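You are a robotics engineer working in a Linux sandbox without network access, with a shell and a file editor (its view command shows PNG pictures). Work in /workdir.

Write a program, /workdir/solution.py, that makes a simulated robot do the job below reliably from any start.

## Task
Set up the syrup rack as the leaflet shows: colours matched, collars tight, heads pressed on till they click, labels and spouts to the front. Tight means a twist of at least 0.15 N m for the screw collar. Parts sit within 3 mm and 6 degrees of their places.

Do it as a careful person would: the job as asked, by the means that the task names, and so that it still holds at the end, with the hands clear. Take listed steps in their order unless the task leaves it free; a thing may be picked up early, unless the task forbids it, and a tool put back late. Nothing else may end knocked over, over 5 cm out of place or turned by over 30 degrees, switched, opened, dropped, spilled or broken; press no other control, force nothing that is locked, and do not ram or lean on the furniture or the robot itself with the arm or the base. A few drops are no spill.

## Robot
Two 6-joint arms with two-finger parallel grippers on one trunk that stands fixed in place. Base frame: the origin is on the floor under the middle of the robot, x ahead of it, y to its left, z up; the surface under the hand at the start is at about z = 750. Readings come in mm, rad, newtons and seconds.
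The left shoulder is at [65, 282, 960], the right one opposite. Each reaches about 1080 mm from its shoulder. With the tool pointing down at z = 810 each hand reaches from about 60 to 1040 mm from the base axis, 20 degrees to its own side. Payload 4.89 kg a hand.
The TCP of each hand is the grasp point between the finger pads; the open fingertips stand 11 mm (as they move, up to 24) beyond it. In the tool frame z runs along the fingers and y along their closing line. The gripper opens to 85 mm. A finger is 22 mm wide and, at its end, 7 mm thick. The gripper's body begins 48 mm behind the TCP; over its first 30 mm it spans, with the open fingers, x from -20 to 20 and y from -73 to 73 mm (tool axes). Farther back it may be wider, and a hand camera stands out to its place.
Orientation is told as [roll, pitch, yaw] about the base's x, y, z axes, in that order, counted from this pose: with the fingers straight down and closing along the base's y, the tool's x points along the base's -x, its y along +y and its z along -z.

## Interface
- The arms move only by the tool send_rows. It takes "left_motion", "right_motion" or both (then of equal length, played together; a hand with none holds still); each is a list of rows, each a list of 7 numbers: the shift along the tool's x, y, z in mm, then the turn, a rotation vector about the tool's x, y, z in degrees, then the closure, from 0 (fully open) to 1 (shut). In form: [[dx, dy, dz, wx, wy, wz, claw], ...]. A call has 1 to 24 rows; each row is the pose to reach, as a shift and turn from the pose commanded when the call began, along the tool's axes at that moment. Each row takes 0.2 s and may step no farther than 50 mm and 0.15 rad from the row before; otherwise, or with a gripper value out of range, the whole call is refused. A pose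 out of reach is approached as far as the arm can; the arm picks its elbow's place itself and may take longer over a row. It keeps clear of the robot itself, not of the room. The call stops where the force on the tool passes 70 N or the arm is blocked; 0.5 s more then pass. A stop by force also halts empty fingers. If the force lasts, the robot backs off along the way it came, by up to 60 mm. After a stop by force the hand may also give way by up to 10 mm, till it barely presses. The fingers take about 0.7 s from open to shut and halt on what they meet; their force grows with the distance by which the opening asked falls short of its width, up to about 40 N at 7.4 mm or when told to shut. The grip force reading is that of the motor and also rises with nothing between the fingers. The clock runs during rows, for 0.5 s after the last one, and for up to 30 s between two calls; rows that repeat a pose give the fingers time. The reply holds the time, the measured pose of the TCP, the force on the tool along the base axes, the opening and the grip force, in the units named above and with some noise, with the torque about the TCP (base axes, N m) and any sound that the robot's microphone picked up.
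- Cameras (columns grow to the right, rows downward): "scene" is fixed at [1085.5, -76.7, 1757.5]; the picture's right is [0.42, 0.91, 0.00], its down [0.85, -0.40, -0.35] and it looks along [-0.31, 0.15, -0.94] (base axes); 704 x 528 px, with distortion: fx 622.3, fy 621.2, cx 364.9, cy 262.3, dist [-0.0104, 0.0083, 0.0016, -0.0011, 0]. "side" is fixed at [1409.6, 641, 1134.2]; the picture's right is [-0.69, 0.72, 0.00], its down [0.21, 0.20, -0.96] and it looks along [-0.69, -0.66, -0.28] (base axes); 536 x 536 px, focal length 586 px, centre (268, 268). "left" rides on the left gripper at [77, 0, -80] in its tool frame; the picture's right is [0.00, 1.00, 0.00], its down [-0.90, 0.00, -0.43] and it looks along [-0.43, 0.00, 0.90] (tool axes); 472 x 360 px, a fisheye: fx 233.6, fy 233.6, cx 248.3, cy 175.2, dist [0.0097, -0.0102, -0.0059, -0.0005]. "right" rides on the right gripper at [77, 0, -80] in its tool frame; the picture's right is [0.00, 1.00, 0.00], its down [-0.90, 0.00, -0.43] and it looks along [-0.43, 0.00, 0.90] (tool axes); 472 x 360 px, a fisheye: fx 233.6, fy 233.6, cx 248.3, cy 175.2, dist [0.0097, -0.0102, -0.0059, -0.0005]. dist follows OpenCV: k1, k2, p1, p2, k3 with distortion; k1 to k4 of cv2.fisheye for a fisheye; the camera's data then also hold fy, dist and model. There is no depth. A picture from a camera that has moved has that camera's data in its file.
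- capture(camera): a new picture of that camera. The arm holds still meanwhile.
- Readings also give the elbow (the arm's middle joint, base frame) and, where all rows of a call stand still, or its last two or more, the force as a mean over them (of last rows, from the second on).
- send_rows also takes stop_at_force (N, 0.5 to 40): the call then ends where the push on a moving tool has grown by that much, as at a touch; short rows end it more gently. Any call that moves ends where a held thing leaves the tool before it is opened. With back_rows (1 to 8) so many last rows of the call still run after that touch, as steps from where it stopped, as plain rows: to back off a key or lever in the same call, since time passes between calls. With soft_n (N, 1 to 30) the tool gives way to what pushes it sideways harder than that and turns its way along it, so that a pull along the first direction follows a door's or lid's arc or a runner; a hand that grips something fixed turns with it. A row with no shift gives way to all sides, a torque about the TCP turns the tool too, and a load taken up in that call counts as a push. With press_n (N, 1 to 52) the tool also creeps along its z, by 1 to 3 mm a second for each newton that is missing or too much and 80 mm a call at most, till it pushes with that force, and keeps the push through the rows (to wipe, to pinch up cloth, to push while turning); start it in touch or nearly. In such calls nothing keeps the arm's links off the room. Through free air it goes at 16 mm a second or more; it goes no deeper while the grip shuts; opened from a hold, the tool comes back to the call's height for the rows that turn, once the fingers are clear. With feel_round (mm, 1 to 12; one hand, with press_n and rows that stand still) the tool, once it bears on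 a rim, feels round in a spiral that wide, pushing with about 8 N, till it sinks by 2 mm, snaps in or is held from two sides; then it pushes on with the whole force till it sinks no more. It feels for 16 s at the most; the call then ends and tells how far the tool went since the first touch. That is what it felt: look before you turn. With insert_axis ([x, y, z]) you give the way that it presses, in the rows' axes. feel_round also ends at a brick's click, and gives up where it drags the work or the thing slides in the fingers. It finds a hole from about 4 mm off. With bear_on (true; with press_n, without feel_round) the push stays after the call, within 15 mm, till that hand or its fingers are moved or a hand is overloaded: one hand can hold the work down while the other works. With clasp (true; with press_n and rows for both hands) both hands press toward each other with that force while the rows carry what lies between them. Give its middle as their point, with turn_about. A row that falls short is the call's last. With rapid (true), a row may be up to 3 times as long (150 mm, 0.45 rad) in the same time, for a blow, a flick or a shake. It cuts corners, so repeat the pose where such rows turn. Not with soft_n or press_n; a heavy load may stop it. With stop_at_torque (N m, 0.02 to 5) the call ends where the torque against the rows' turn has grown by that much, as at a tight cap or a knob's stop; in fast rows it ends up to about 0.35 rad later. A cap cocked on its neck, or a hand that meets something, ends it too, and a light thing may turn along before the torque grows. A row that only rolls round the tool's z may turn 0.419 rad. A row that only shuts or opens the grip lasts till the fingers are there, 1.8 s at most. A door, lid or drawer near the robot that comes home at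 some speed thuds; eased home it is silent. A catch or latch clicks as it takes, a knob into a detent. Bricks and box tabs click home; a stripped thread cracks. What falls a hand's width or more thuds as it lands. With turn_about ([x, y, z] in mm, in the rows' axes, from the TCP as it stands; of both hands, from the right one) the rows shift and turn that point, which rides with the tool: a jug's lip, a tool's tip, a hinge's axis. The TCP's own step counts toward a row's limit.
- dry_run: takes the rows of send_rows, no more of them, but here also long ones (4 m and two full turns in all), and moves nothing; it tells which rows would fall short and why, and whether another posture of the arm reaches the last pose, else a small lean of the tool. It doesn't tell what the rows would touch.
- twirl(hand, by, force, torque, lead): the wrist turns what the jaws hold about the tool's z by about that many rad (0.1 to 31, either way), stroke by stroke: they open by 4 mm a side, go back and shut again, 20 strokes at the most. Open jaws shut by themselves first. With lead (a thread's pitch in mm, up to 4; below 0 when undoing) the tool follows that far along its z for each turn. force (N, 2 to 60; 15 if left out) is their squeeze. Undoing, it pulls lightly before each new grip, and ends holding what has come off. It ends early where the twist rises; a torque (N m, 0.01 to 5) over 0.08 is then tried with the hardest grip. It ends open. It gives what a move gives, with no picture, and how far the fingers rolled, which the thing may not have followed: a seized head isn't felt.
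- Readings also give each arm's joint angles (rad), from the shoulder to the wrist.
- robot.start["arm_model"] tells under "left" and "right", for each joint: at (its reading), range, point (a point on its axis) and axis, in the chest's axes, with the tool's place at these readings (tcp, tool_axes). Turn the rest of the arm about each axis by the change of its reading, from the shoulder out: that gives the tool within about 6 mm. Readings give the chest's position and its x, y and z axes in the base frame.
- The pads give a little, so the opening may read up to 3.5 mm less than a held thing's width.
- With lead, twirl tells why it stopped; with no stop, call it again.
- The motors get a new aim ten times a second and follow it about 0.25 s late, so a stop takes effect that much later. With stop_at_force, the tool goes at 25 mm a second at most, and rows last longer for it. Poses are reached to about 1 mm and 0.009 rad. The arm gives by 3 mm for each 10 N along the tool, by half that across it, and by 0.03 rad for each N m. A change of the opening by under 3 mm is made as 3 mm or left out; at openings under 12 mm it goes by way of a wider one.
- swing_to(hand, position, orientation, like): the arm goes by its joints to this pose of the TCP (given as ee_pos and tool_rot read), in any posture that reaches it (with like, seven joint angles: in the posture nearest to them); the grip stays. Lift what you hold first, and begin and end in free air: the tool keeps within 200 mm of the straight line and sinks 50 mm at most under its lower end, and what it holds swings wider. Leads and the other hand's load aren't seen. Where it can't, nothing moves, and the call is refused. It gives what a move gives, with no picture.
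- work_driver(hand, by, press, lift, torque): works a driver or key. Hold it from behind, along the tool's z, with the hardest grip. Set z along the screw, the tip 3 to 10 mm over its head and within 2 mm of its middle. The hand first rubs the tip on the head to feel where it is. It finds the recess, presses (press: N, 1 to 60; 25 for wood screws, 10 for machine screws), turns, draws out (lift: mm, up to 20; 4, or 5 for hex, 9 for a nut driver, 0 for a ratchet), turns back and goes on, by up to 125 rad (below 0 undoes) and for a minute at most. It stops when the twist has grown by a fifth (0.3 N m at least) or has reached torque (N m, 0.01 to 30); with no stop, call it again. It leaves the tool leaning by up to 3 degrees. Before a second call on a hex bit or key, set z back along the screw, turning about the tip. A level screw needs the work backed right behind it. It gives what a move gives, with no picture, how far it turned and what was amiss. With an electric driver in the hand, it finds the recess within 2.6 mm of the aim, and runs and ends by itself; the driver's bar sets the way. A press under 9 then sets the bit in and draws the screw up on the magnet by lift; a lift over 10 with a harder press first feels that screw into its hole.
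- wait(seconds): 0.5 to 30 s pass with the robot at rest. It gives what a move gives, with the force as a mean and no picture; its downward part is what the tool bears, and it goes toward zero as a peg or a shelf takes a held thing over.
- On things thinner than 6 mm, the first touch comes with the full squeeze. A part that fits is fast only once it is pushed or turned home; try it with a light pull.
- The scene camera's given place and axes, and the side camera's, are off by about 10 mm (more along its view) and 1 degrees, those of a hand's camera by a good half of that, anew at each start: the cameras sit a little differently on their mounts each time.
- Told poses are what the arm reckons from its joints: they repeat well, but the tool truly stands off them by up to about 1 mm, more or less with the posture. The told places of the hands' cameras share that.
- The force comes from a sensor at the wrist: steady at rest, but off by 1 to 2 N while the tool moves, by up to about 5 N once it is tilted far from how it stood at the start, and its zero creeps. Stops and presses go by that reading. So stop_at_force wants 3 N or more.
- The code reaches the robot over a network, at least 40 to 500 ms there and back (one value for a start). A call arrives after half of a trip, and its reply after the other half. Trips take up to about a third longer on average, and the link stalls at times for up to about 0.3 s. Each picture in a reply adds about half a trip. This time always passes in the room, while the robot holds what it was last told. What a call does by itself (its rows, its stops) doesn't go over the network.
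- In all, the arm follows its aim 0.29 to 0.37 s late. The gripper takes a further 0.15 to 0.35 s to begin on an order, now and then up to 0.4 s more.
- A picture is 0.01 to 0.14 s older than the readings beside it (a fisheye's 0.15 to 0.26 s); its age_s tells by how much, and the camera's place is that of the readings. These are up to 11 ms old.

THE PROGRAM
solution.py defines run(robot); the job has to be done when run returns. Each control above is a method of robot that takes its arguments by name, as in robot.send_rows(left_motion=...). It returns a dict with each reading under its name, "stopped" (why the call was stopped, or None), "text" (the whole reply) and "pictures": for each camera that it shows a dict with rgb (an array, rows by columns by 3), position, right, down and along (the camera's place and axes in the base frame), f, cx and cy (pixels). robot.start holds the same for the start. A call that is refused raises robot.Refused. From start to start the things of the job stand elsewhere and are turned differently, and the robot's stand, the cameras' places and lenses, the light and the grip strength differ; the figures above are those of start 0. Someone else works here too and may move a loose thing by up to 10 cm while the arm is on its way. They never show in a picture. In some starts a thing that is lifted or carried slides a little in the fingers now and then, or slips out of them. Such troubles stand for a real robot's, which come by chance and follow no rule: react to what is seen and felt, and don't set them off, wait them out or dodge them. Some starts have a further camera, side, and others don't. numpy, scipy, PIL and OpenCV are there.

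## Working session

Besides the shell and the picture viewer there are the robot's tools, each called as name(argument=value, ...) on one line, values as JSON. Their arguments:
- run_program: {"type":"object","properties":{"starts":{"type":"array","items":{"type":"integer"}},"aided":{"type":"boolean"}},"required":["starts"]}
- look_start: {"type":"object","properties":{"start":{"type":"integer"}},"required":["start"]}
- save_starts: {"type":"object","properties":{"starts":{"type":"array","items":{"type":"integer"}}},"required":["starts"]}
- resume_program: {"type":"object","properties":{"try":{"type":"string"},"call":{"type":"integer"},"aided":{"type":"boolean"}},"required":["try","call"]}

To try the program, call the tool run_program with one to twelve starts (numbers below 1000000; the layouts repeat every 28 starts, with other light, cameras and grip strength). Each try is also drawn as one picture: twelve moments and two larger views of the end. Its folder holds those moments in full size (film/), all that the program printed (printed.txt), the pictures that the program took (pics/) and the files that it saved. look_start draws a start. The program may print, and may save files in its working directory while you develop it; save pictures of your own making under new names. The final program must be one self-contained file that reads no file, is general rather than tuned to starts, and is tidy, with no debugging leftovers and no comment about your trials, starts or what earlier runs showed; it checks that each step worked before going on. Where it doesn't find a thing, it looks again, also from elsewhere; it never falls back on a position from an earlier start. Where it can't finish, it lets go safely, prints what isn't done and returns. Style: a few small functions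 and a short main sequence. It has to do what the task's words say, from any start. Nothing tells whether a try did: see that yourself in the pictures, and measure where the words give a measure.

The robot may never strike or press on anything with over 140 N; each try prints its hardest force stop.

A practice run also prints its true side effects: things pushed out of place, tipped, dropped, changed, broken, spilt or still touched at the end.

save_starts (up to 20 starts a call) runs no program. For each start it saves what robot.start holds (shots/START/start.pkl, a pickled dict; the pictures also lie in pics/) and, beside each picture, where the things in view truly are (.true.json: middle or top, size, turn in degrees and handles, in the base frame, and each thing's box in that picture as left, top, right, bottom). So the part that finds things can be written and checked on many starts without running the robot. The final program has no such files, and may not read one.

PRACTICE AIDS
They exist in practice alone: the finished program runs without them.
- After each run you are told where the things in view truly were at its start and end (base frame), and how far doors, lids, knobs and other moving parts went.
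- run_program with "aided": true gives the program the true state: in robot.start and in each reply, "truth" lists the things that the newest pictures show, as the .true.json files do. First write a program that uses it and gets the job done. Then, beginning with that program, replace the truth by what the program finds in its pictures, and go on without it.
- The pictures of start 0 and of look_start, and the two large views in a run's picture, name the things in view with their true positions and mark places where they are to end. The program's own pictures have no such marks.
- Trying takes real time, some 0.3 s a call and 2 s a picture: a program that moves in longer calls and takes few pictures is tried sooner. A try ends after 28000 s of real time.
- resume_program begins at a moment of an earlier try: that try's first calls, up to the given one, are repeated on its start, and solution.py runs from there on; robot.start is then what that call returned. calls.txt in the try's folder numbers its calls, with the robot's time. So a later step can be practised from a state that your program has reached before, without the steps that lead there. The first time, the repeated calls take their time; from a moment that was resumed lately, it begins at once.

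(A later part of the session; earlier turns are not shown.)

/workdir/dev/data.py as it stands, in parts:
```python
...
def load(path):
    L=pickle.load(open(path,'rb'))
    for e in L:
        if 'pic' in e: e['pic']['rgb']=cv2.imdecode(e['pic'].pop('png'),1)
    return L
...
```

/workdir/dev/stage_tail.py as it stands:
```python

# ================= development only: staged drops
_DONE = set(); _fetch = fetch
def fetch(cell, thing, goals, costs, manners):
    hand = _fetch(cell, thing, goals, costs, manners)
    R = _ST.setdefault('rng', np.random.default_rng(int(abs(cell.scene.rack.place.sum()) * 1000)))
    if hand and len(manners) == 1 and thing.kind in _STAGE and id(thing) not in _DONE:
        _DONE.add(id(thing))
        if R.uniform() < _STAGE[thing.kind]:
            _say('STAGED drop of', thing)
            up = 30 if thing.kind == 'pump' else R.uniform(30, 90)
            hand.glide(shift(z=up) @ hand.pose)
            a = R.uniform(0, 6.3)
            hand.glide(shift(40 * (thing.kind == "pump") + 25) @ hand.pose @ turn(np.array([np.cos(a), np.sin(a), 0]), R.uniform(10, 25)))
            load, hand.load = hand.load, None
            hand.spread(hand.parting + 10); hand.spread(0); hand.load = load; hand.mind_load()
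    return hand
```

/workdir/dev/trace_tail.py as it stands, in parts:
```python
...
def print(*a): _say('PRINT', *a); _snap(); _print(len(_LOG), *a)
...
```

View /workdir/runs/027_start2001/film.png

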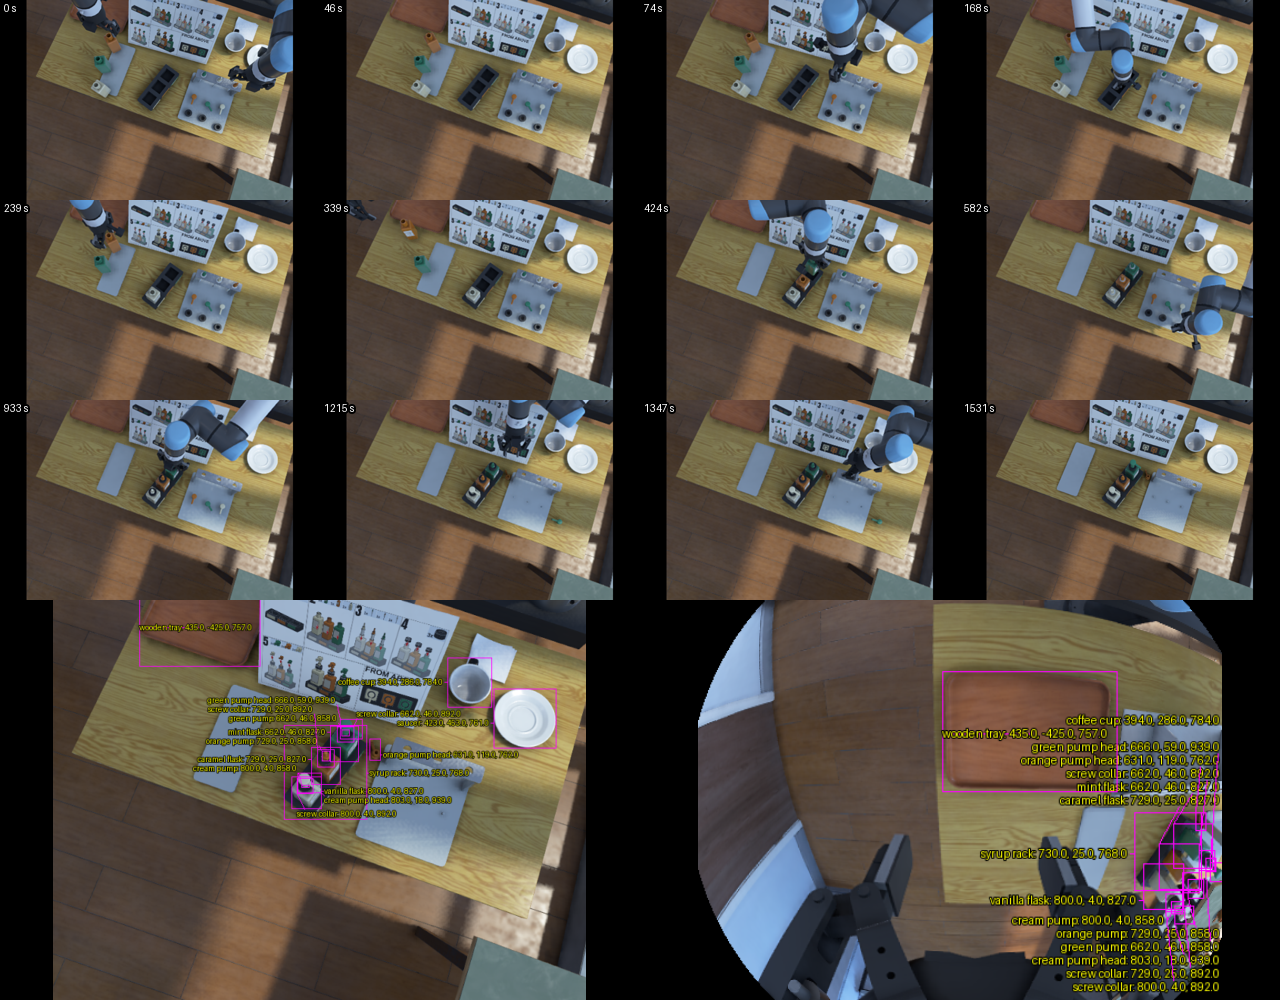

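View /workdir/runs/027_start2004/film.png

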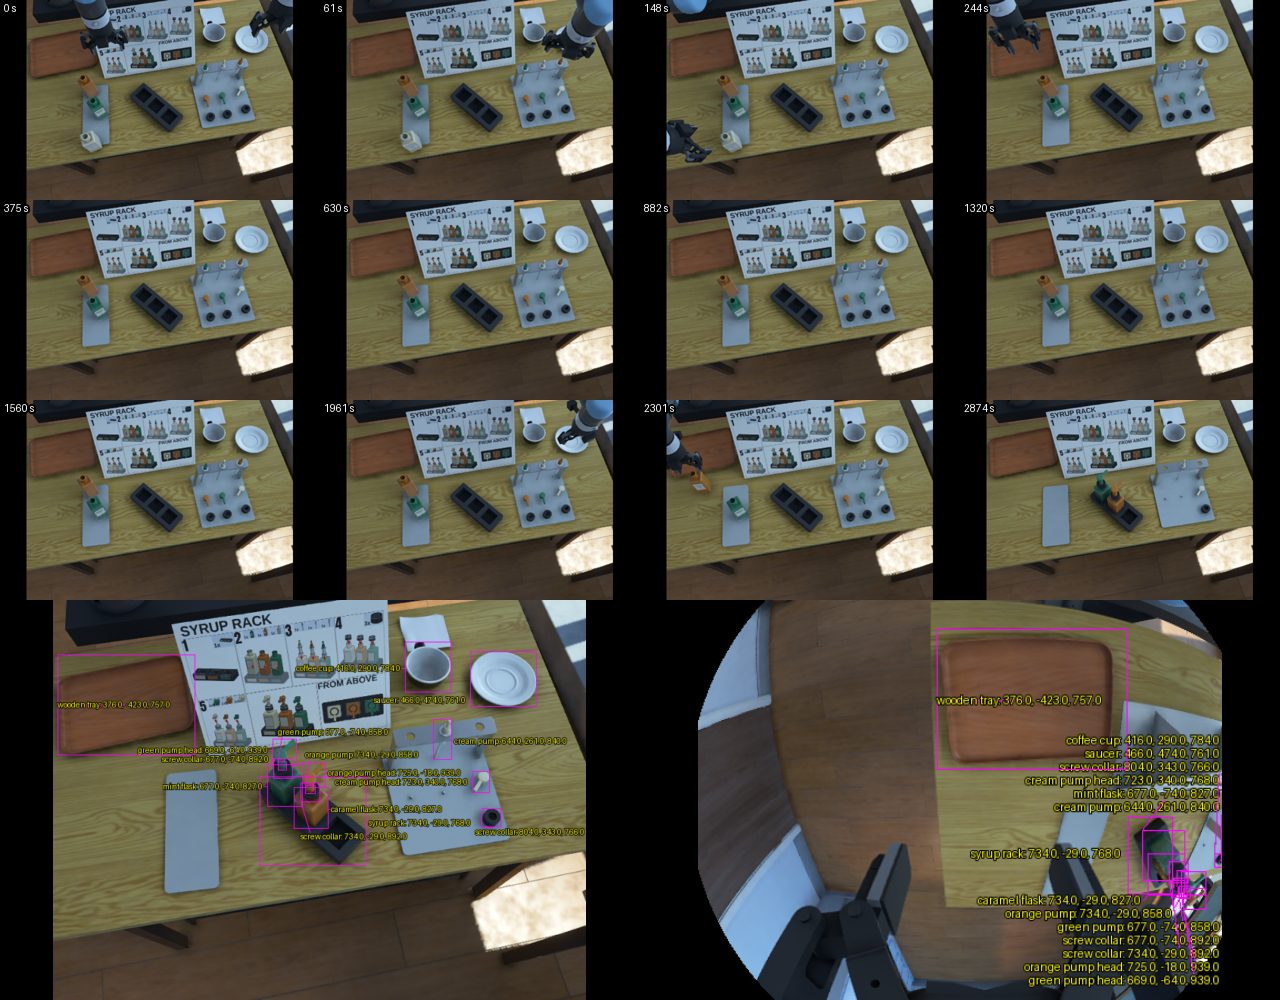

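```bash
cd /workdir && sed -n 760,1200p solution.py
```

```text
        return rating

    def find_front(self, thing, views):
        """Turns the pose of a flask or the rack so that its front is the side with the label or the name plates."""
        sign, poses = (label_sign, turns(circle(90))) if thing.kind == "flask" else (plates_sign, turns(circle(180)))
        votes = [sum(sign(view, thing.pose @ pose, self.besides(thing)) for view in views) for pose in poses]
        thing.pose = thing.pose @ poses[np.argmax(votes)]
        thing.faces_known = max(votes) - sorted(votes)[-2] > 0.6 and max(votes) > -0.3

    def map_room(self, views):
        """For each spot of the table, how far it is to anything but bare wood and the things that are known."""
        spots = GROUND.reshape(-1, 3)
        wood, count = np.zeros(len(spots)), np.zeros(len(spots))
        for view in views:
            pixels = view.project(spots)
            seen = view.shows(pixels) & (view.pixel_size(spots) < 3) & ~hidden(spots + 2 * Z, view, self.besides())
            wood, count = wood + seen * view.sample(view.tint("wood"), pixels), count + seen
        under = np.any([thing.gap(spots + 10 * Z) < 8 for thing in (self.rack, *self.flasks.values())
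                        if thing.pose is not None and thing.place[2] < TABLE + 60], 0)
        bare = ((wood > 0.3 * count) | under).reshape(GROUND.shape[:2]).astype(np.uint8)
        bare = cv2.morphologyEx(bare, cv2.MORPH_CLOSE, np.ones((3, 3)))
        self.room = 5 * cv2.distanceTransform(np.pad(bare, 1), cv2.DIST_L2, 5)[1:-1, 1:-1]

    def other_thing_at(self, place):
        """Whether something that has no part in the job stood at this place from the start."""
        return self.room_at(place) == 0 and (self.board.pose is None or self.board.gap(place[None])[0] > 25)

    def room_at(self, points):
        cells = np.clip(np.round((points - GROUND[0, 0])[..., :2] / 5).astype(int), 0, np.array(self.room.shape) - 1)
        return self.room[cells[..., 0], cells[..., 1]]

# ---------------------------------------------------------------- moving a hand

OPEN = 85.0
OVERHEAD = TABLE + 185  # a hand and its load stay above this while they travel
SLOPES = np.array([Z] + [Z + slope * turn(Z, angle)[:3, 0] for slope in (0.3, 0.7) for angle in circle(45)])


class Trouble(Exception):
    """A step did not go as planned; it may go better after another look."""


def between(start, end, step):
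    """Poses along the straight way, no more than step mm and a small turn apart."""
    way = np.r_[end[:3, 3] - start[:3, 3], six_of(end @ inv(start))[3:]]
    count = int(max(length(way[:3]) / step, length(way[3:]) / (0.003 * step))) + 1
    poses = [nudge(way * k / count) @ shift(*-start[:3, 3]) @ start for k in range(1, count + 1)]
    return [shift(*start[:3, 3]) @ pose for pose in poses]


class Hand:
    def __init__(self, robot, side, scene):
        self.robot, self.side, self.scene, self.reply = robot, side, scene, robot.start
        self.opening = self.parting = OPEN  # the opening asked for now, and the one that frees the load
        self.camera_error = np.zeros(6)
        self.load = self.hold = self.manner = None  # the thing in the fingers, its pose in the tool's frame, how it is held
        self.origin = self.goal = None  # where that was taken from, and where it is to go
        self.other = None

    @property
    def pose(self):
        return tool_pose(self.side, self.reply)

    @property
    def width(self):
        return self.reply[self.side + "_gripper_width"]

    @property
    def push(self):
        return self.reply[self.side + "_wrist_force"][2]

    def send(self, poses, **options):
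        """Goes through these poses and comes to rest; tells whether something stopped it."""
        poses, start = [*poses, *[poses[-1]] * 3], self.pose
        for first in range(0, len(poses), 20):
            rows = [[*six_of(inv(start) @ pose) * np.repeat([1, 180 / np.pi], 3), 1 - self.opening / OPEN]
                    for pose in poses[first:first + 20]]
            self.reply = self.robot.send_rows(**{self.side + "_motion": np.array(rows).tolist()}, **options)
            start = poses[min(first + 20, len(poses)) - 1]
            self.mind_load()
            if self.reply["stopped"]:
                return True
            if "out of reach" in self.reply["text"]:
                raise Trouble(f"the {self.side} hand fell short of its aim")
        return False

    def mind_load(self):
        if self.load:
            self.load.pose = self.pose @ self.hold
            self.load.fast |= self.load.kind == "head" and "snap" in (self.reply.get("heard") or "")
            if self.width < 3 or "left the tool" in (self.reply["stopped"] or ""):
                lost, self.load, self.opening = self.load, None, self.parting
                over_goal = length((lost.place - self.goal[:3, 3])[:2]) < 15
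                lost.pose = self.goal if over_goal else shift(z=TABLE) @ resting(lost.shape, [lost.pose])[0]
                lost.sure, lost.fell = lost.fast, not lost.fast
                raise Trouble(f"the {lost} slipped out of the fingers")

    def glide(self, pose, step=25):
        if self.send(between(self.pose, pose, step)):
            raise Trouble(f"the {self.side} hand was stopped on its way")

    def settle_at(self, pose):
        self.glide(pose, 15)
        if length(self.pose[:3, 3] - pose[:3, 3]) > 0.3:
            self.glide(pose)

    def feel(self, pose, force, step=1.5):
        """Goes there slowly, unless it touches something; tells whether it did."""
        step = max(step, length(pose[:3, 3] - self.pose[:3, 3]) / 16)
        return self.send(between(self.pose, pose, step), stop_at_force=force)

    def spread(self, opening):
        self.opening = opening
        self.send([self.pose])

    def let_go(self):
        self.load = None
        self.spread(self.parting)

    def look(self):
        picture = self.robot.capture(camera=self.side)["pictures"][self.side]
        return View(picture, robot_balls(self.reply), self.camera_error)

    def gap(self, points):
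        """The distance from each point to this arm."""
        middles, radii = body_balls(self.side, backward(self.side, self.pose), self.width)
        return (cdist(points.reshape(-1, 3), middles) - radii).min(1).reshape(points.shape[:-1])

    def clearance(self, joints, opening, things, floor=TABLE, empty=False):
        """For each posture, the least gap between the arm with its load and these things or the floor."""
        extra = CAMERA_BALLS
        if self.load and not empty:
            extra = np.r_[extra, np.c_[apply(self.hold, self.load.shape.balls[:, :3]), self.load.shape.balls[:, 3]]]
        middles, radii = body_balls(self.side, joints, opening, extra)
        return (np.min([middles[..., 2] - floor] + [thing.gap(middles) for thing in things], 0) - radii).min(-1)

    def ascent(self, pose, opening, things):
        """Postures that lead up from there on the clearest slope, and the index from which they are overhead."""
        ways = np.tile(pose, (len(SLOPES), 32, 1, 1))
        ways[..., :3, 3] += SLOPES[:, None] * np.arange(0, 480, 15)[:, None]
        best, least = None, np.inf
        for slope, joints in zip(SLOPES, backward(self.side, ways)):
            sound = np.r_[True, (joint_room(joints[1:]) > -0.05) & (np.abs(np.diff(joints, axis=0)).max(1) < 0.5), False]
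            joints = joints[:sound.argmin()]
            overhead = self.clearance(joints, opening, [], OVERHEAD) > 0
            if overhead.any():
                first = overhead.argmax()
                gaps = self.clearance(joints[:first + 1], opening, things)
                cost = np.mean(np.maximum(15 - gaps, 0) ** 2) + 4 * length(slope) + max(first + 8 - len(joints), 0)
                if cost < least:
                    best, least = (joints, first), cost
        if best is None:
            raise Trouble(f"the {self.side} hand has no way up")
        return best

    def route(self, pose):
        """Postures that lead there over the things on the table."""
        if joint_room(backward(self.side, pose)) < -0.05:
            raise Trouble(f"the {self.side} hand can't reach where it has to go")
        things, opening = [self.other, *self.scene.besides(self.load)], self.width if self.load else self.opening
        (up, first), (down, last) = (self.ascent(end, opening, things) for end in (self.pose, pose))
        for more in range(0, 16, 3):
            up_part, down_part = up[:first + more + 1], down[:last + more + 1]
            across = np.linspace(up_part[-1], down_part[-1], 2 + int(np.abs(up_part[-1] - down_part[-1]).max() / 0.02))
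            gaps = self.clearance(across, opening, things, OVERHEAD - 50)
            if gaps.min() > min(25, gaps[0] - 2, gaps[-1] - 2):
                return np.concatenate([up_part, across, down_part[::-1]])
        raise Trouble(f"the {self.side} hand has no clear way")

    def travel(self, pose):
        way = self.route(pose)
        poses = forward(self.side, way)[0]
        turned = Rotation.from_matrix(np.swapaxes(poses[:-1, :3, :3], 1, 2) @ poses[1:, :3, :3]).magnitude()
        rows = np.r_[0, np.cumsum(np.maximum(length(np.diff(poses[:, :3, 3], axis=0)) / 38, turned / 0.12) + 1e-9)]
        paces = np.minimum(1, 0.35 * np.arange(1, int(rows[-1]) + 5))
        paces = np.cumsum(np.minimum(paces, paces[::-1]))
        postures = np.array([np.interp(paces * rows[-1] / paces[-1], rows, joint) for joint in way.T]).T
        if self.send(list(forward(self.side, postures)[0])):
            raise Trouble(f"the {self.side} hand was stopped on its way")

# ---------------------------------------------------------------- looking

# For the right hand, mirrored for the left: the spot in view, and the heading, lean and length of the line of sight.
SURVEY = [((700, -300), 0, 25, 440), ((740, -280), 80, 30, 470), ((720, -260), 150, 10, 430),
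          ((660, -260), 0, 0, 430), ((720, -300), -80, 30, 470), ((760, -20), 20, 18, 425)]
PARKED = np.array([420, -520, 1130])


def viewpoint(target, heading, lean, distance):
    """The pose of the tool whose camera has the target a little above the middle of its picture."""
    return shift(*target) @ turn(Z, heading) @ turn(Y, -lean) @ shift(z=distance) @ turn(Y, 15) @ DOWN @ shift(-77, 0, 80)


def survey(hand):
    views, mirror = [], SIDES[hand.side]
    for spot, heading, lean, distance in SURVEY:
        hand.travel(viewpoint(np.r_[spot, TABLE] * mirror, heading * mirror[1], lean, distance))
        views.append(hand.look())
    return views


def look_around(hand, target, count, distance):
    """Pictures of the target from sides as different as the arm can reach."""
    poses = np.array([viewpoint(target, *way, distance) for way in grid(circle(20), (15, 25, 38))])
    joints, things = backward(hand.side, poses), hand.scene.besides(hand.load)
    usable = joint_room(joints) > 0.05
    usable[usable] = hand.clearance(joints[usable], OPEN, things, TABLE + 110) > 25
    poses = poses[usable]
    eyes = apply(poses, np.array([[77, 0, -80]]))[:, 0]
    chosen, views = [int(length(eyes - hand.pose[:3, 3]).argmin())] if len(poses) else [], []
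    while 0 < len(chosen) < count:
        chosen.append(int(length(eyes[:, None] - eyes[chosen]).min(1).argmax()))
    for k in sorted(set(chosen), key=lambda k: joints[usable][k, 5]):
        hand.travel(poses[k])
        views.append(hand.look())
    return views


def park(hand):
    pose = shift(*PARKED * SIDES[hand.side]) @ DOWN
    if length(hand.pose[:3, 3] - pose[:3, 3]) > 20:
        hand.travel(pose)


def alone(hand):
    """Gets the other hand out of this one's way."""
    park(hand.other)
    return hand


class Cell:
    """The robot's two hands and what they know of the table."""

    def __init__(self, robot):
        self.robot, self.scene = robot, Scene()
        self.hands = right, left = [Hand(robot, side, self.scene) for side in SIDES]
        right.other, left.other = left, right

    def holder(self, thing):
        return next((hand for hand in self.hands if hand.load is thing), None)

    def free_hands(self, place):
        return sorted((hand for hand in self.hands if not hand.load),
                      key=lambda hand: length(ARM_BASE * SIDES[hand.side] - place))

    def look_at(self, place, count, distance):
        return look_around(alone(self.free_hands(place)[0]), place, count, distance)

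    def get_to_know(self):
        scene, views = self.scene, []
        for hand in self.hands:
            hand.glide(shift(z=60) @ hand.pose)
        for hand in self.hands:
            own = survey(alone(hand))
            hand.camera_error = calibrate(own)
            views += own
        for thing in (scene.leaflet, scene.board, scene.rack, *scene.flasks.values()):
            scene.find(thing, views)
        if scene.board.sure:
            views += self.look_at(scene.board.place + 45 * scene.board.pose[:3, 0], 3, 290)
        for thing in scene.things:
            if thing.kind in SMALL:
                scene.find(thing, views)
        for thing in scene.things:
            if thing.sure and not thing.faces_known:
                scene.find_front(thing, views)
        scene.map_room(views)
        return True

    def hints(self, thing, views, tried):
        """Places worth a close look: where the thing was last, then what resembles it in ever more pictures."""
        if thing.pose is not None:
            yield thing.place
        hands = self.free_hands(Z if thing.pose is None else thing.place)
        for hand in [None] * bool(views) + hands:
            views += survey(alone(hand)) if hand else []
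            for _ in range(3 if hand is hands[-1] else 1):
                pose, rating = self.scene.locate(thing, views, True, avoid=tried)
                if rating < (HINT if hand is hands[-1] else SEEN):
                    break
                yield pose[:3, 3]

    def look_for(self, thing):
        scene, views, tried, finds = self.scene, [], [], []
        for place in self.hints(thing, views, tried):
            close = self.look_at(place, 4, 240 + 1.4 * thing.shape.girth)
            views += close
            if thing.kind in SMALL:
                scene.find(scene.board, views)
            pose, rating = scene.locate(thing, close, True, place, tried)
            again = thing.kind in SMALL and rating > HINT and thing.is_at(pose)
            finds.append((pose, rating * (1.25 if again else 1), close))
            tried.append(place)
            if finds[-1][1] > CLEAR:
                break
        pose, rating, close = max(finds, key=lambda find: find[1], default=(None, 0, None))
        if rating < SEEN:
            raise Trouble(f"the {thing} is nowhere to be seen")
        scene.adopt(thing, pose, close)
        if not thing.faces_known:
            scene.find_front(thing, views)

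    def know(self, thing):
        """Makes sure that the thing's pose is known, and which side is its front."""
        if self.holder(thing):
            return
        if not thing.sure:
            self.look_for(thing)
        if not thing.faces_known and upright(thing):
            self.scene.find_front(thing, self.look_at(thing.place, 4, 260))


def refit(view, things, others, reach):
    """The motion that lays these things, as one, on the picture's edges, and how well it shows them then."""
    first, *riders = things
    freedom = STANDING.copy() if upright(first) else FREE / 10
    freedom[5] *= 1e-3 if first.kind in ("pump", "collar") else 1
    motion = fit(first, first.pose, [view], others, freedom, reach, riders=riders) @ inv(first.pose)
    return motion, rate([thing.at(motion @ thing.pose) for thing in things], [view], others)


def confirm(scene, view, things):
    """Refits things that sit together to a new picture; it is trouble if that covers their place but doesn't show them."""
    if view.shows(view.project(apply(things[0].pose, things[0].shape.edges[:, 0]))).mean() < 0.1:
        return None
    tight, loose = (refit(view, things, scene.besides(*things), reach) for reach in (1.5, 5))
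    motion, rating = loose if loose[1] > max(tight[1] + 0.06, CLEAR) else tight
    doubted, least = scene.rack if things[0].home else things[0], 0.42 if things[0] is scene.rack else 0.27
    if rating > least:
        for thing in things if upright(things[0]) else ():
            thing.pose = motion @ thing.pose
    elif not doubted.vouched or (doubted is scene.rack and rating < least / 2):  # else it is put down to glare
        doubted.sure = False
        raise Trouble(f"the {things[0]} is not where it was")
    return rating


def sight_head(view, head, others=()):
    """Measures where a head is and how it is turned, at the height that it is taken to have; gives its rating."""
    poses = head.pose @ np.array(turns(range(-24, 25, 4)))
    poses = poses[np.argmax(np.divide(*evidence(head, poses, [view], list(others), 1.2)))], head.pose
    fits = [head.at(fit(head, pose, [view], list(others), STANDING / 4, 3)) for pose in poses]
    ratings = [rate([each], [view], others) for each in fits]
    head.pose = fits[int(ratings[0] < ratings[1] + 0.04)].pose
    return max(ratings)

# ---------------------------------------------------------------- choosing grips and places

STANDOFF = 75


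def grips(rolls, leans, points, backs, cost=0):
    """Poses of the tool in a thing's frame that come at a point of it, each with a cost for hanging back."""
    return [(shift(*point) @ turn(Z, roll) @ turn(Y, lean) @ DOWN @ shift(z=-back), cost + (back - backs[0]) / 8)
            for roll, lean, point, back in itertools.product(rolls, leans, points, backs)]


class Manner:
    """How a thing is taken: the widths between the pads, the opening to come with, the lift that frees it, the grips."""

    def __init__(self, widths, opening, lift, ways, low=False):
        self.widths, self.opening, self.lift = widths, opening, lift
        self.low = low  # the fingertips have to skim the ground
        self.grips, self.costs = map(np.array, zip(*ways))


def head_grips(leans, back):
    """The spout must lie between the fingers, and is best turned away from the camera, where it would hide the stem."""
    return [way for rolls, cost in (((242, 255, 270, 285, 298), 0), ((62, 118), 1), ((75, 90, 105), 3))
            for way in grips(rolls, leans, [3 * Z], [back], cost)]


def both_ways(*leans):
    return [sign * lean for lean in leans for sign in (1, -1)]


LEANS = range(-90, 91, 15)
BY_TOP = {
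    "flask": Manner((46, 54), 68, 45, grips(circle(90), LEANS, (32 * Z, 8 * Z), (0, 8, 15))),
    "pump": Manner((12, 20), 40, 135, grips(circle(15), range(-30, 31, 10), [-3 * Z], [22])
                   + grips(circle(15), both_ways(45, 60, 75), [5 * Z], [18], 8)),
    "collar": Manner((31, 39), 54, 35, grips(circle(15), range(-20, 21, 10), [0 * Z], [17])),
    "head": Manner((21, 29), 46, 35, head_grips(range(-30, 31, 10), 19)),
    "rack": Manner((16, 24), 42, 20, grips((90, 270), range(-20, 21, 10), (-35 * X, 35 * X), [20])),
}
ANYHOW = {  # less exact grips, good enough to move a thing that has fallen over or is hemmed in
    "flask": [Manner((46, 73), 79, 45, grips([roll for roll in circle(15) if roll % 90], LEANS,
                                             (32 * Z, 8 * Z, -20 * Z), (0, 8), 12))],
    "pump": [Manner((12, 20), 40, 40, grips(circle(15), both_ways(45, 65, 85, 105, 125), [-30 * Z], [19]))],
    "collar": [Manner((31, 39), 54, 30, grips(circle(15), both_ways(30, 45, 60, 90, 120), [4 * Z], [18]))],
    "head": [Manner((21, 29), 46, 30, head_grips(both_ways(45, 60), 17)),
             Manner((21, 29), 40, 30, [(turn(X, 90) @ grip, cost)
                                       for grip, cost in grips((0, 180), circle(15), [0 * Z], (20, 24))]),
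             Manner((47, 57), 64, 30, grips(both_ways(13, 167), range(-120, 121, 15), [4 * Z - 14 * Y], [19], 3), low=True),
             Manner((14, 22), 38, 30, grips(circle(15), both_ways(105, 120, 135, 150, 165), [-8 * Z], [21]))],
}


def awkwardness(hand, poses, manner, things, floor=TABLE):
    """For each pose of the tool, a cost for its tilt and for nearness to things and the arm's limits; inf if too near."""
    stations = np.stack([poses @ shift(z=-back) for back in (0, 18, 42, STANDOFF)]
                        + [shift(z=share * manner.lift) @ poses for share in (0.4, 1)], 1)
    joints = backward(hand.side, stations)
    room, gap = joint_room(joints).min(1), np.full(len(poses), -1.0)
    room[np.abs(joints - joints[:, :1]).max((1, 2)) > 1] = -1
    if (room > 0).any():
        gap[room > 0] = hand.clearance(joints[room > 0], manner.opening, things, floor, empty=True).min(1)
    tilt = np.degrees(np.arccos(np.clip(-poses[:, 2, 2], -1, 1)))
    cost = np.maximum(9 - gap, 0) ** 2 / 6 + np.maximum(0.3 - room, 0) * 15 + tilt / 20 + (tilt / 45) ** 3
    return np.where(gap > 1, cost, np.inf)


def plan(cell, thing, goals, costs, manners):
    """The best hand, manner, grip and goal for bringing the thing to one of the goals; None if there is no way."""
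    flask = thing.kind == "flask"
    others, floor, best, least = cell.scene.besides(thing), TABLE + 7 * flask, None, np.inf
    for manner, hand in itertools.product(manners, cell.hands):
        poses = thing.pose @ manner.grips
        failures = sum(np.abs((poses - failed) * [1, 1, 1, 0.01]).max((1, 2)) < 0.3 for failed in thing.failed_grips)
        at_start = manner.costs + awkwardness(hand, poses, manner, others + [thing] * flask, floor) + 10 * failures
        usable = [k for k in np.argsort(at_start)[:120] if at_start[k] < least]
        for goal, cost in zip(goals, costs):
            if usable and cost + at_start.min() < least:
                total = cost + at_start[usable] + awkwardness(hand, goal @ manner.grips[usable], manner, others, floor)
                if total.min() < least:
                    best, least = (hand, manner, manner.grips[usable[total.argmin()]], goal), total.min()
    return best


def pocket(scene, colour):
    return scene.rack.pose @ shift(POCKETS[colour], 0, IN_POCKET)


def seat(scene, part, colour):
    """The part's pose on what stands in that colour's pocket, turned like the rack."""
    below = [thing for thing in scene.stack(colour) if thing is not part]
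    height = pocket(scene, colour)[2, 3] + SEATS[part.kind]
    return shift(*below[-1].place[:2], height) @ turn(Z, heading_of(scene.rack.pose))


def attitudes(thing):
```

```bash
cd /workdir && sed -n 1200,1677p solution.py
```

```text
def attitudes(thing):
    """How the thing may be set aside: upright unless it is a pump; if it has fallen over, on its side or as it lies."""
    leans = (90, -90, 0) if tilt_of(thing.pose) > 135 else (0,) if tilt_of(thing.pose) > 65 else ()
    return [np.eye(4)] * (thing.kind != "pump") + [shift(*-thing.place) @ thing.pose @ turn(Y, lean) for lean in leans]


def free_spots(scene, thing, attitude=np.eye(4)):
    """Poses in which the thing could wait on the bare table or the board, with their costs."""
    rests = resting(thing.shape, turns(circle(30)) @ attitude)
    spots = GROUND[::5, ::5].reshape(-1, 3)
    spots = spots[scene.room_at(spots) >= 48]
    if thing.kind in SMALL and scene.board.pose is not None:
        spots = np.r_[spots, apply(scene.board.pose, grid(range(20, 96, 25), range(-75, 76, 25), [0]))]
    gaps = np.min([other.gap(spots + 10 * Z) for other in scene.besides(thing, scene.board)]
                  + [other.gap(spots + 120 * Z) for other in scene.besides(thing)], 0)
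    spots, gaps, chosen = spots[gaps > 55], gaps[gaps > 55], {}
    for mirror in SIDES.values():
        costs = (np.maximum(130 - gaps, 0) / 15 + length(spots - scene.rack.place) / 200
                 + np.maximum(length((spots - ARM_BASE * mirror)[:, :2]) - 740, 0) / 20)
        chosen.update({k: min(costs[k], chosen.get(k, np.inf)) for k in np.argsort(costs)[:30:5]})
    return [shift(*spots[k]) @ rest for k in chosen for rest in rests], np.repeat(list(chosen.values()), len(rests))


def easiest(hand, goals, costs):
    """The goal to which the hand can best bring its load; None if there is none."""
    if len(goals):
        total = costs + awkwardness(hand, np.array(goals) @ inv(hand.hold), hand.manner, hand.scene.besides(hand.load))
        return goals[total.argmin()] if np.isfinite(total.min()) else None


def from_above(cell, pose, manner, things):
    """The hand that best reaches that place with its fingers straight down, and the tool's pose for it."""
    poses = pose @ np.array(turns(circle(15))) @ DOWN
    costs = np.array([awkwardness(hand, poses, manner, things) + length(hand.pose[:3, 3] - pose[:3, 3]) / 50
                      - poses[:, :3, 0] @ hand.pose[:3, 0] for hand in cell.hands])
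    if np.isinf(costs.min()):
        raise Trouble("no hand reaches the flask from above")
    which, k = np.unravel_index(costs.argmin(), costs.shape)
    return cell.hands[which], poses[k]

# ---------------------------------------------------------------- taking and placing

LATTICE = grid(range(-3, 4), range(-3, 4)) @ [[1, 0, 0], [0.5, 0.866, 0]]
SPIRAL = LATTICE[np.argsort(length(LATTICE))[:37]]
POCKET_DEPTH = 28


def stand_by(hand, pose, opening):
    """Goes to where the fingers point at that pose from a little way off."""
    hand.opening = hand.parting = opening
    alone(hand).travel(pose @ shift(z=-STANDOFF))


def leave(hand, distance=STANDOFF):
    hand.let_go()
    hand.glide(hand.pose @ shift(z=-distance), 15)


def close_on(hand, thing, manner, grip, goal):
    """Comes in from the stand-off and shuts the fingers, which have to find the thing's width."""
    hand.glide(thing.pose @ grip @ shift(z=15 - STANDOFF))
    touched = hand.feel(thing.pose @ grip, 6, 5)
    if not touched:
        hand.settle_at(thing.pose @ grip)
        if manner.low and hand.feel(shift(z=-10) @ hand.pose, 4, 1):
            hand.glide(shift(z=2.5) @ hand.pose)
            grip = inv(thing.pose) @ hand.pose
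        hand.spread(0)
    if touched or not manner.widths[0] < hand.width < manner.widths[1]:
        thing.sure = False
        thing.failed_grips.append(thing.pose @ grip)
        thing.missed_at += [thing.place] * (hand.width < 3)
        leave(hand)
        raise Trouble(f"the fingers did not get the {thing}")
    hand.load, hand.hold, hand.manner, hand.origin, hand.goal = thing, inv(grip), manner, thing.pose, goal
    thing.vouched = False


def fetch(cell, thing, goals, costs, manners):
    """Picks the thing up so that it can be brought to one of the goals; gives the hand, or None if there is no way."""
    chosen, planned = plan(cell, thing, goals, costs, manners), thing.place
    if chosen:
        hand, manner, grip, goal = chosen
        try:
            stand_by(hand, thing.pose @ grip, manner.opening)
        except Trouble:
            thing.failed_grips.append(thing.pose @ grip)
            raise
        confirm(hand.scene, hand.look(), [thing])
        if length(planned - thing.place) > 6:
            raise Trouble(f"the {thing} has shifted")
        close_on(hand, thing, manner, grip, goal)
        hand.glide(shift(z=manner.lift) @ hand.pose, 15)
        return hand


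def stand_aside(cell, thing):
    """Stands the thing upright on a free spot; failing that it moves it there as it lies, or else a neighbour."""
    loose = [other for other in cell.scene.things if other.kind in ANYHOW and other.sure and not other.home
             and length(other.place - thing.place) < 200]
    for each in sorted(loose, key=lambda other: length(other.place - thing.place)):
        for attitude in attitudes(each):
            hand = fetch(cell, each, *free_spots(cell.scene, each, attitude), [BY_TOP[each.kind], *ANYHOW[each.kind]])
            if hand:
                return set_down(hand, hand.goal)
    thing.sure = False
    raise Trouble(f"no hand has a free grip on the {thing}")


def take(cell, thing, goals):
    """Gets the thing into a hand that can bring it to one of the goals; gives the hand and that goal."""
    hand, costs, manner = cell.holder(thing), np.zeros(len(goals)), BY_TOP[thing.kind]
    if hand:
        goal = easiest(hand, goals, costs)
        if goal is not None and hand.manner is manner:
            hand.goal = goal
            return alone(hand), goal
        put_away(hand)
    else:
        hand = fetch(cell, thing, goals, costs, [manner])
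        if hand:
            return hand, hand.goal
        stand_aside(cell, thing)
    raise Trouble(f"the {thing} has to be taken anew")


def lower(hand, goal, start, beyond):
    """Brings the load straight down from that height over its goal till it touches; tells how high it is then."""
    hand.settle_at(shift(z=start) @ goal @ inv(hand.hold))
    if not hand.feel(shift(z=-start - beyond) @ hand.pose, 16 if hand.load.kind == "rack" else 5):
        hand.glide(shift(z=start + beyond) @ hand.pose, 15)
        hand.scene.rack.sure = hand.load is hand.scene.rack
        raise Trouble(f"there is nothing under the {hand.load}")
    return hand.load.place[2] - goal[2, 3]


def gauge(hand, goal, start, aside, rim):
    """Touches the rim beside the load's place, of known height, and so feels how far the load has slid in the fingers."""
    height = lower(hand, shift(*aside * hand.pose[:3, 1]) @ goal, start, 0)
    hand.load.pose = shift(z=rim - height) @ hand.load.pose
    hand.hold = inv(hand.pose) @ hand.load.pose


def feel_in(hand, goal, start, sunk, offsets):
    """Lowers the load at spots round about its goal; tells whether it got below the height sunk at one of them."""
    for offset in offsets:
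        height = lower(hand, shift(*offset) @ goal, start, 5.5)
        if height < sunk:
            return True
        start = min(start, height + 3)
    return False


def insert(hand, goal, start, sunk, pitch, under):
    """Lowers the load into its place. If it meets a rim, a look makes sure of what is under it before it feels about."""
    part, before = hand.load, under[0].place
    if feel_in(hand, goal, start, sunk, pitch * SPIRAL[:7 if part.kind == "head" else 1]):
        return
    hand.glide(shift(z=goal[2, 3] + start - part.place[2]) @ hand.pose, 15)
    confirm(hand.scene, hand.look(), under)
    goal = shift(*under[0].place - before) @ goal
    if part.kind == "flask":
        gauge(hand, goal, start, 9, POCKET_DEPTH)
        start = POCKET_DEPTH + 4
    if not feel_in(hand, goal, start, sunk, pitch * SPIRAL):
        put_away(hand)
        raise Trouble(f"the {part} does not go into its place")


def set_down(hand, goal):
    thing, in_stand = hand.load, hand.load.kind == "pump" and tilt_of(goal) < 10
    start = 145 if in_stand else 60 if thing.kind == "flask" else 30
    hand.travel(shift(z=start + 5) @ goal @ inv(hand.hold))
    if in_stand:
        feel_in(hand, goal, start, 30, 1.5 * SPIRAL)
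    lower(hand, goal, min(start, thing.place[2] - goal[2, 3] + 2), 14)
    leave(hand)
    thing.pose, thing.sure = goal, False


def put_away(hand):
    """Sets the load down where it is safe and out of the way, or else where it came from."""
    thing = hand.load
    if thing.fast:
        return leave(hand)
    goal = None if thing.kind in ("rack", "pump") else easiest(hand, *free_spots(hand.scene, thing))
    set_down(alone(hand), hand.origin if goal is None else goal)


def empty_hands(cell, keep=None):
    for hand in cell.hands:
        if hand.load and (hand.load is not keep or keep.fast):
            put_away(hand)

# ---------------------------------------------------------------- the steps of the leaflet
# Each step does the next thing that is needed, and answers True once it finds its work done.

LOOSE = 5  # how much higher a collar sits before it is screwed on
ON_STEM = 11  # how much higher a head is when the rim of its skirt rests on the stem
TWIST = 0.28


def right_flask(cell, colour):
    flask = cell.scene.flasks[colour]
    empty_hands(cell)
    cell.know(cell.scene.rack)
    cell.know(flask)
    return upright(flask) or stand_aside(cell, flask)


def reach_shortfall(racks):
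    """For each pose of the rack: by how much (mm) its farthest pocket lies beyond the easy reach of a hand."""
    pockets = apply(racks, grid(list(POCKETS.values()), [0], [0]))
    right, left = (length((pockets - ARM_BASE * mirror)[..., :2]).max(-1) for mirror in SIDES.values())
    return np.maximum(np.maximum(right - 875, left - 850), 0)


def rack_places(scene):
    """Poses for the rack, best first: better within reach of both hands, on bare table and near to where it stands."""
    rack = scene.rack
    ways = grid(np.arange(-160, 161, 8), np.arange(-160, 161, 8), np.arange(-90, 91, 6))
    poses = np.array([shift(x, y) @ rack.pose @ turn(Z, angle) for x, y, angle in ways])
    outline = grid(np.linspace(-115, 115, 13), [-43, 0, 43], [0])
    shortfall, room = reach_shortfall(poses), scene.room_at(apply(poses, outline)).min(1)
    costs = shortfall / 4 + length(ways[:, :2]) / 100 + np.abs(ways[:, 2]) / 90 + np.maximum(20 - room, 0) / 10
    usable, found = (room >= 10) & (shortfall < reach_shortfall(rack.pose) - 10), []
    for k in np.argsort(np.where(usable, costs, np.inf))[:min(600, usable.sum())]:
        way = apply(np.array(between(rack.pose, poses[k], 30)), outline) + 12 * Z
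        if len(found) < 20 and min(other.gap(way[len(way) // 3:]).min() for other in scene.besides(rack)) > 8:
            found.append(k)
    return poses[found], costs[found]


def set_up_rack(cell):
    """Brings the rack within reach of both hands, unless it is so already."""
    rack = cell.scene.rack
    empty_hands(cell)
    cell.know(rack)
    poses, costs = rack_places(cell.scene) if reach_shortfall(rack.pose) > 10 else ([], [])
    hand = fetch(cell, rack, poses, costs, [BY_TOP["rack"]])
    if not hand:
        return True
    hand.glide(shift(z=20) @ hand.goal @ inv(hand.hold), 15)
    lower(hand, hand.goal, 16, 8)
    release(hand, hand.goal, [rack])


def sits(part, goal, slack=3):
    """Whether the part is at its goal, or not yet all the way down."""
    off = part.place - goal[:3, 3]
    return length(off[:2]) < 6 and -6 < off[2] < 16 and tilt_of(part.pose) < slack


def release(hand, goal, *groups):
    """Lets the load go at its goal, and looks whether it and the things with it are as they should be."""
    part = hand.load
    leave(hand)
    part.pose = goal
    view = hand.look()
    try:
        for things in groups:
            confirm(hand.scene, view, things)
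    except Trouble:
        part.sure = part.fast
        raise


def seat_flask(cell, colour):
    scene, flask = cell.scene, cell.scene.flasks[colour]
    empty_hands(cell, flask)
    cell.know(scene.rack)
    cell.know(flask)
    goal, held = pocket(scene, colour), cell.holder(flask)
    flask.home = not held and sits(flask, goal) and abs(heading_of(inv(goal) @ flask.pose)) < 12
    if flask.home:
        return True
    if not held and not upright(flask):
        return stand_aside(cell, flask)
    hand, goal = take(cell, flask, [goal])
    hand.travel(shift(z=110) @ goal @ inv(hand.hold))
    under = [scene.rack, *scene.riders()]
    confirm(scene, hand.look(), under)
    insert(hand, pocket(scene, colour), 80, 12, 1.4, under)
    release(hand, pocket(scene, colour), under, [flask])


def bring(cell, part, colour, rise, spins):
    """Takes the part and holds it over its flask; gives the hand and the part's goal as measured from there."""
    scene = cell.scene
    aim = seat(scene, part, colour)
    hand, goal = take(cell, part, [aim @ spin for spin in spins])
    hand.travel(shift(z=rise) @ goal @ inv(hand.hold))
    confirm(scene, hand.look(), scene.stack(colour))
    return hand, seat(scene, part, colour) @ inv(aim) @ goal


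def is_home(cell, part, colour):
    empty_hands(cell, part)
    cell.know(cell.scene.rack)
    cell.know(part)
    part.home = part.fast or (not cell.holder(part) and sits(part, seat(cell.scene, part, colour), 12))
    return part.home


def insert_pump(cell, colour):
    pump = cell.scene.pumps[colour]
    if is_home(cell, pump, colour):
        return True
    hand, goal = bring(cell, pump, colour, 150, turns(circle(30)))
    under = cell.scene.stack(colour)
    insert(hand, goal, 140, 30, 1.5, under)
    release(hand, goal, under + [pump])


def put_on_collar(cell, collar, colour):
    hand, goal = bring(cell, collar, colour, 80, turns(circle(30)))
    under = cell.scene.stack(colour)
    insert(hand, goal, 66, 30, 1.5, under)
    height = collar.place[2] - goal[2, 3]
    if height > LOOSE + 4:  # it has caught on the pump's shoulder, where it might tip
        feel_in(hand, shift(z=-height) @ collar.pose, height + 3, height - 5, 1.2 * np.roll(SPIRAL[:19], -1, 0))
    release(hand, shift(z=LOOSE) @ goal, under + [collar])


def tighten_collar(cell, collar, colour):
    scene = cell.scene
    goal = shift(z=LOOSE + 17) @ seat(scene, collar, colour)
    hand, pose = from_above(cell, goal, BY_TOP["collar"], scene.besides(collar))
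    stand_by(hand, pose, BY_TOP["collar"].opening)
    confirm(scene, hand.look(), scene.stack(colour))
    pose[:2, 3] = collar.place[:2]
    if hand.feel(pose, 6, 5):
        leave(hand)
        raise Trouble(f"something is in the way over the {scene.flasks[colour]}")
    hand.reply = hand.robot.twirl(hand=hand.side, by=18, force=20, torque=TWIST, lead=3)
    collar.fast = "twist" in (hand.reply["stopped"] or "")
    leave(hand)
    collar.pose = seat(scene, collar, colour) @ shift(z=0 if collar.fast else LOOSE)
    confirm(scene, hand.look(), scene.stack(colour))


def fit_collar(cell, colour):
    collar = cell.scene.collars[colour]
    if not is_home(cell, collar, colour):
        return put_on_collar(cell, collar, colour)
    return collar.fast or tighten_collar(cell, collar, colour)


def press(hand, force):
    """Presses straight down and eases off again."""
    free = hand.push
    hand.feel(shift(z=-30) @ hand.pose, min(force, 40), 2)
    if force > 40:
        hand.send([hand.pose] * 8, press_n=force)
    for _ in range(4):
        if hand.push > free + 3:
            hand.glide(shift(z=(hand.push - free) / 2.4) @ hand.pose, 8)


def aim_at_stem(hand, goal, colour):
    """Finds the stem's height by touch and then, from just above it, the head's place over it; gives the head's goal."""
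    scene, head = hand.scene, hand.load
    gauge(hand, goal, ON_STEM + 15, 5, ON_STEM)
    hand.settle_at(shift(z=ON_STEM + 3) @ goal @ inv(hand.hold))
    view, (_, *under) = hand.look(), scene.stack(colour)
    sight_head(view, head)
    hand.hold = inv(hand.pose) @ head.pose
    motion, _ = refit(view, under, [head], 3)
    for thing in under:
        thing.pose = motion @ thing.pose
    return seat(scene, head, colour)


def face_front(hand, goal):
    """Turns the head in the fingers about its own axis till the spout points to the front."""
    head = hand.load
    hand.glide(head.pose @ turn(Z, heading_of(inv(head.pose) @ goal)) @ inv(hand.hold), 12)


def check_head(hand, head, colour):
    """Lets the head go and looks whether it stays on its stem, and how it is turned."""
    if hand.load:
        leave(hand)
    head.pose = shift(*seat(hand.scene, head, colour)[:3, 3] + 6 * (not head.fast) * Z) @ turn(Z, heading_of(head.pose))
    if sight_head(hand.look(), head) < HINT and not head.fast:
        head.sure, head.home = False, False
        raise Trouble(f"the {head} did not stay on its stem")


def put_on_head(cell, head, colour):
    hand, goal = bring(cell, head, colour, 60, [np.eye(4)])
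    goal = aim_at_stem(hand, goal, colour)
    insert(hand, goal, ON_STEM + 3, ON_STEM - 2.1, 1.0, cell.scene.stack(colour)[1:])
    sight_head(hand.look(), head)
    hand.hold = inv(hand.pose) @ head.pose
    face_front(hand, goal)
    press(hand, 40)
    check_head(hand, head, colour)


def press_head(cell, head, colour):
    """Presses on the head's top with the tips of the shut fingers, and feels whether it is then all the way down."""
    tips_on_top = shift(z=12 + 24) @ seat(cell.scene, head, colour)
    hand, home = from_above(cell, tips_on_top, BY_TOP["head"], cell.scene.besides(head))
    stand_by(hand, home, 0)
    for hard in (True, False):
        touched = hand.feel(shift(z=-5) @ home, 5)
        if touched and hard:
            press(hand, 50)
            hand.glide(shift(z=5) @ hand.pose, 8)
    head.fast = touched and hand.pose[2, 3] - home[2, 3] < 2.5
    hand.glide(shift(z=STANDOFF - 15) @ home, 15)
    hand.spread(BY_TOP["head"].opening)
    check_head(hand, head, colour)


def turn_head(cell, head, colour):
    goal = seat(cell.scene, head, colour)
    hand, manner, grip, _ = plan(cell, head, [goal], [0], [BY_TOP["head"]]) or [None] * 4
    if hand is None:
        raise Trouble(f"no hand has a free grip on the {head}")
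    stand_by(hand, head.pose @ grip, manner.opening)
    sight_head(hand.look(), head)
    if abs(heading_of(inv(goal) @ head.pose)) > 3:
        close_on(hand, head, manner, grip, goal)
        face_front(hand, goal)
        check_head(hand, head, colour)


def fit_head(cell, colour):
    head = cell.scene.heads[colour]
    if not is_home(cell, head, colour):
        return put_on_head(cell, head, colour)
    if not head.fast:
        return press_head(cell, head, colour)
    return abs(heading_of(inv(cell.scene.rack.pose) @ head.pose)) < 3.5 or turn_head(cell, head, colour)


def clear_hands(cell):
    empty_hands(cell)
    for hand in cell.hands:
        park(hand)
    return True


# ---------------------------------------------------------------- the job

def persist(step, cell, *arguments):
    """Repeats the step till its work is done; tells whether that came about."""
    for _ in range(12):
        try:
            if step(cell, *arguments):
                return True
        except (Trouble, cell.robot.Refused) as trouble:
            print(f"Setback: {trouble}.")
    return False


def assemble(cell):
    for colour in COLOURS:
        persist(right_flask, cell, colour)
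    persist(set_up_rack, cell)
    colours = COLOURS
    for step, part in ((seat_flask, "flask"), (insert_pump, "pump"), (fit_collar, "collar"), (fit_head, "head")):
        done = [colour for colour in colours if persist(step, cell, colour)]
        for colour in set(colours) - set(done):
            print(f"Not done: the {colour} set, from its {part} on.")
        colours = done


def run(robot):
    cell = Cell(robot)
    if persist(Cell.get_to_know, cell):
        assemble(cell)
    else:
        print("Not done: the whole rack, since the table could not be looked over.")
    if not persist(clear_hands, cell):
        print("Not done: the hands are not clear.")
```

```bash
cd /workdir && sed -n 45,85p runs/027_start2004/calls.txt | cut -c1-200; ls runs/027_start2004/pics | head -60 | tr '\n' ' '
```

```text
45 148.0 s capture
46 152.8 s send_rows
47 153.6 s send_rows
48 153.7 s capture
49 157.5 s send_rows
50 157.5 s capture
51 161.3 s send_rows
52 161.3 s capture
53 164.8 s send_rows
54 164.8 s capture
55 166.4 s send_rows
56 170.3 s send_rows
57 171.7 s send_rows
58 173.2 s send_rows
59 175.1 s send_rows
60 177.2 s send_rows
61 179.6 s send_rows
62 184.3 s send_rows
63 188.6 s send_rows
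64 188.7 s capture
65 192.7 s send_rows
66 192.7 s capture
67 197.1 s send_rows
68 197.2 s capture
69 201.7 s send_rows
70 201.8 s capture
71 214.3 s send_rows
72 215.4 s send_rows
73 220.2 s send_rows
74 221.4 s send_rows
75 221.5 s capture
76 225.3 s send_rows
77 225.3 s capture
78 228.5 s send_rows
79 228.5 s capture
80 231.7 s send_rows
81 231.8 s capture
82 238.4 s send_rows
83 240.1 s send_rows
84 243.6 s send_rows
85 243.7 s capture
000_left.json 000_left.png 000_right.json 000_right.png 000_scene.json 000_scene.png 000_side.json 000_side.png 006_right.json 006_right.png 009_right.json 009_right.png 011_right.json 011_right.png 015_right.json 015_right.png 018_right.json 018_right.png 022_right.json 022_right.png 027_left.json 027_left.png 030_left.json 030_left.png 032_left.json 032_left.png 036_left.json 036_left.png 039_left.json 039_left.png 043_left.json 043_left.png 046_left.json 046_left.png 050_left.json 050_left.png 052_left.json 052_left.png 058_right.json 058_right.png 062_right.json 062_right.png 065_right.json 065_right.png 067_right.json 067_right.png 069_right.json 069_right.png 082_right.json 082_right.png 084_right.json 084_right.png 086_right.json 086_right.png 089_right.json 089_right.png 095_left.json 095_left.png 097_left.json 097_left.png 
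```

```bash
cd /workdir && python3 -c "
import cv2, numpy as np, json
d='runs/027_start2004/pics/'
ims=[cv2.imread(d+n+'.png') for n in ('058_right','062_right','065_right','067_right')]
cv2.imwrite('view/a.png', np.vstack([np.hstack(ims[:2]),np.hstack(ims[2:])]))
for n in ('058_right','062_right'):
    j=json.load(open(d+n+'.json')); print({k:j[k] for k in ('position','along')})
"; cat dev/tr.sh; sed -n 1,80p dev/build.py; ls dev
```

```text
{'position': [927.0, -435.2, 1029.2], 'along': [-0.3753, 0.6524, -0.6584]}
{'position': [698.1, -351.3, 1030.0], 'along': [0.7038, 0.2532, -0.6638]}
#!/bin/bash
# tr.sh RUN FROM TO
awk -v a=$2 -v b=$3 '$1>=a && $1<=b' /workdir/runs/$1/trace.txt | sed -e "s/{'stopped': .stopped in row/STOP/; s/FORCE line, as far along as the tool got.}//; s/(right hand)://; s/(left hand)://; s/send_rows //; s/  */ /g; s/true h/h/; s/{'stop_at_force': \([0-9]*\)}/saf\1/" | cut -c1-${4:-230}
import glob,sys
src=''.join(open(f).read() for f in sorted(glob.glob('/workdir/src/*.py')))
if 'final' not in sys.argv:
    src+='\n_LOUD="%s"\n_QUIET="%s"\n'%tuple(open('/workdir/dev/traced.txt').read().strip().split('\n'))+open('/workdir/dev/trace_tail.py').read()
    if len(sys.argv)>1: src+='\n_STAGE=dict(%s)\n'%sys.argv[1]+open('/workdir/dev/stage_tail.py').read()
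open('/workdir/solution.py','w').write(src); compile(src,'solution.py','exec'); print(src.count('\n'),'lines')
base.py
build.py
data.py
dry.py
env.py
fall_cases.py
fall_eval.py
find_eval.py
handview.py
kin.py
lw.py
mc.py
mcf.sh
mk_bench.py
mont.py
par.sh
replay.py
rp.py
show.py
stage_tail.py
stuck.py
sub.py
survey_tail.py
t10.py
t11.py
t11b.py
t12.py
t13.py
t14.py
t16.py
t17.py
t2.py
t20.py
t21.py
t22.py
t23.py
t24.py
t25.py
t26.py
t27.py
t28.py
t3.py
t4.py
t5.py
t6.py
t7.py
t8.py
t9.py
t_cal.py
tr.sh
trace_tail.py
traced.txt
truth.py
```

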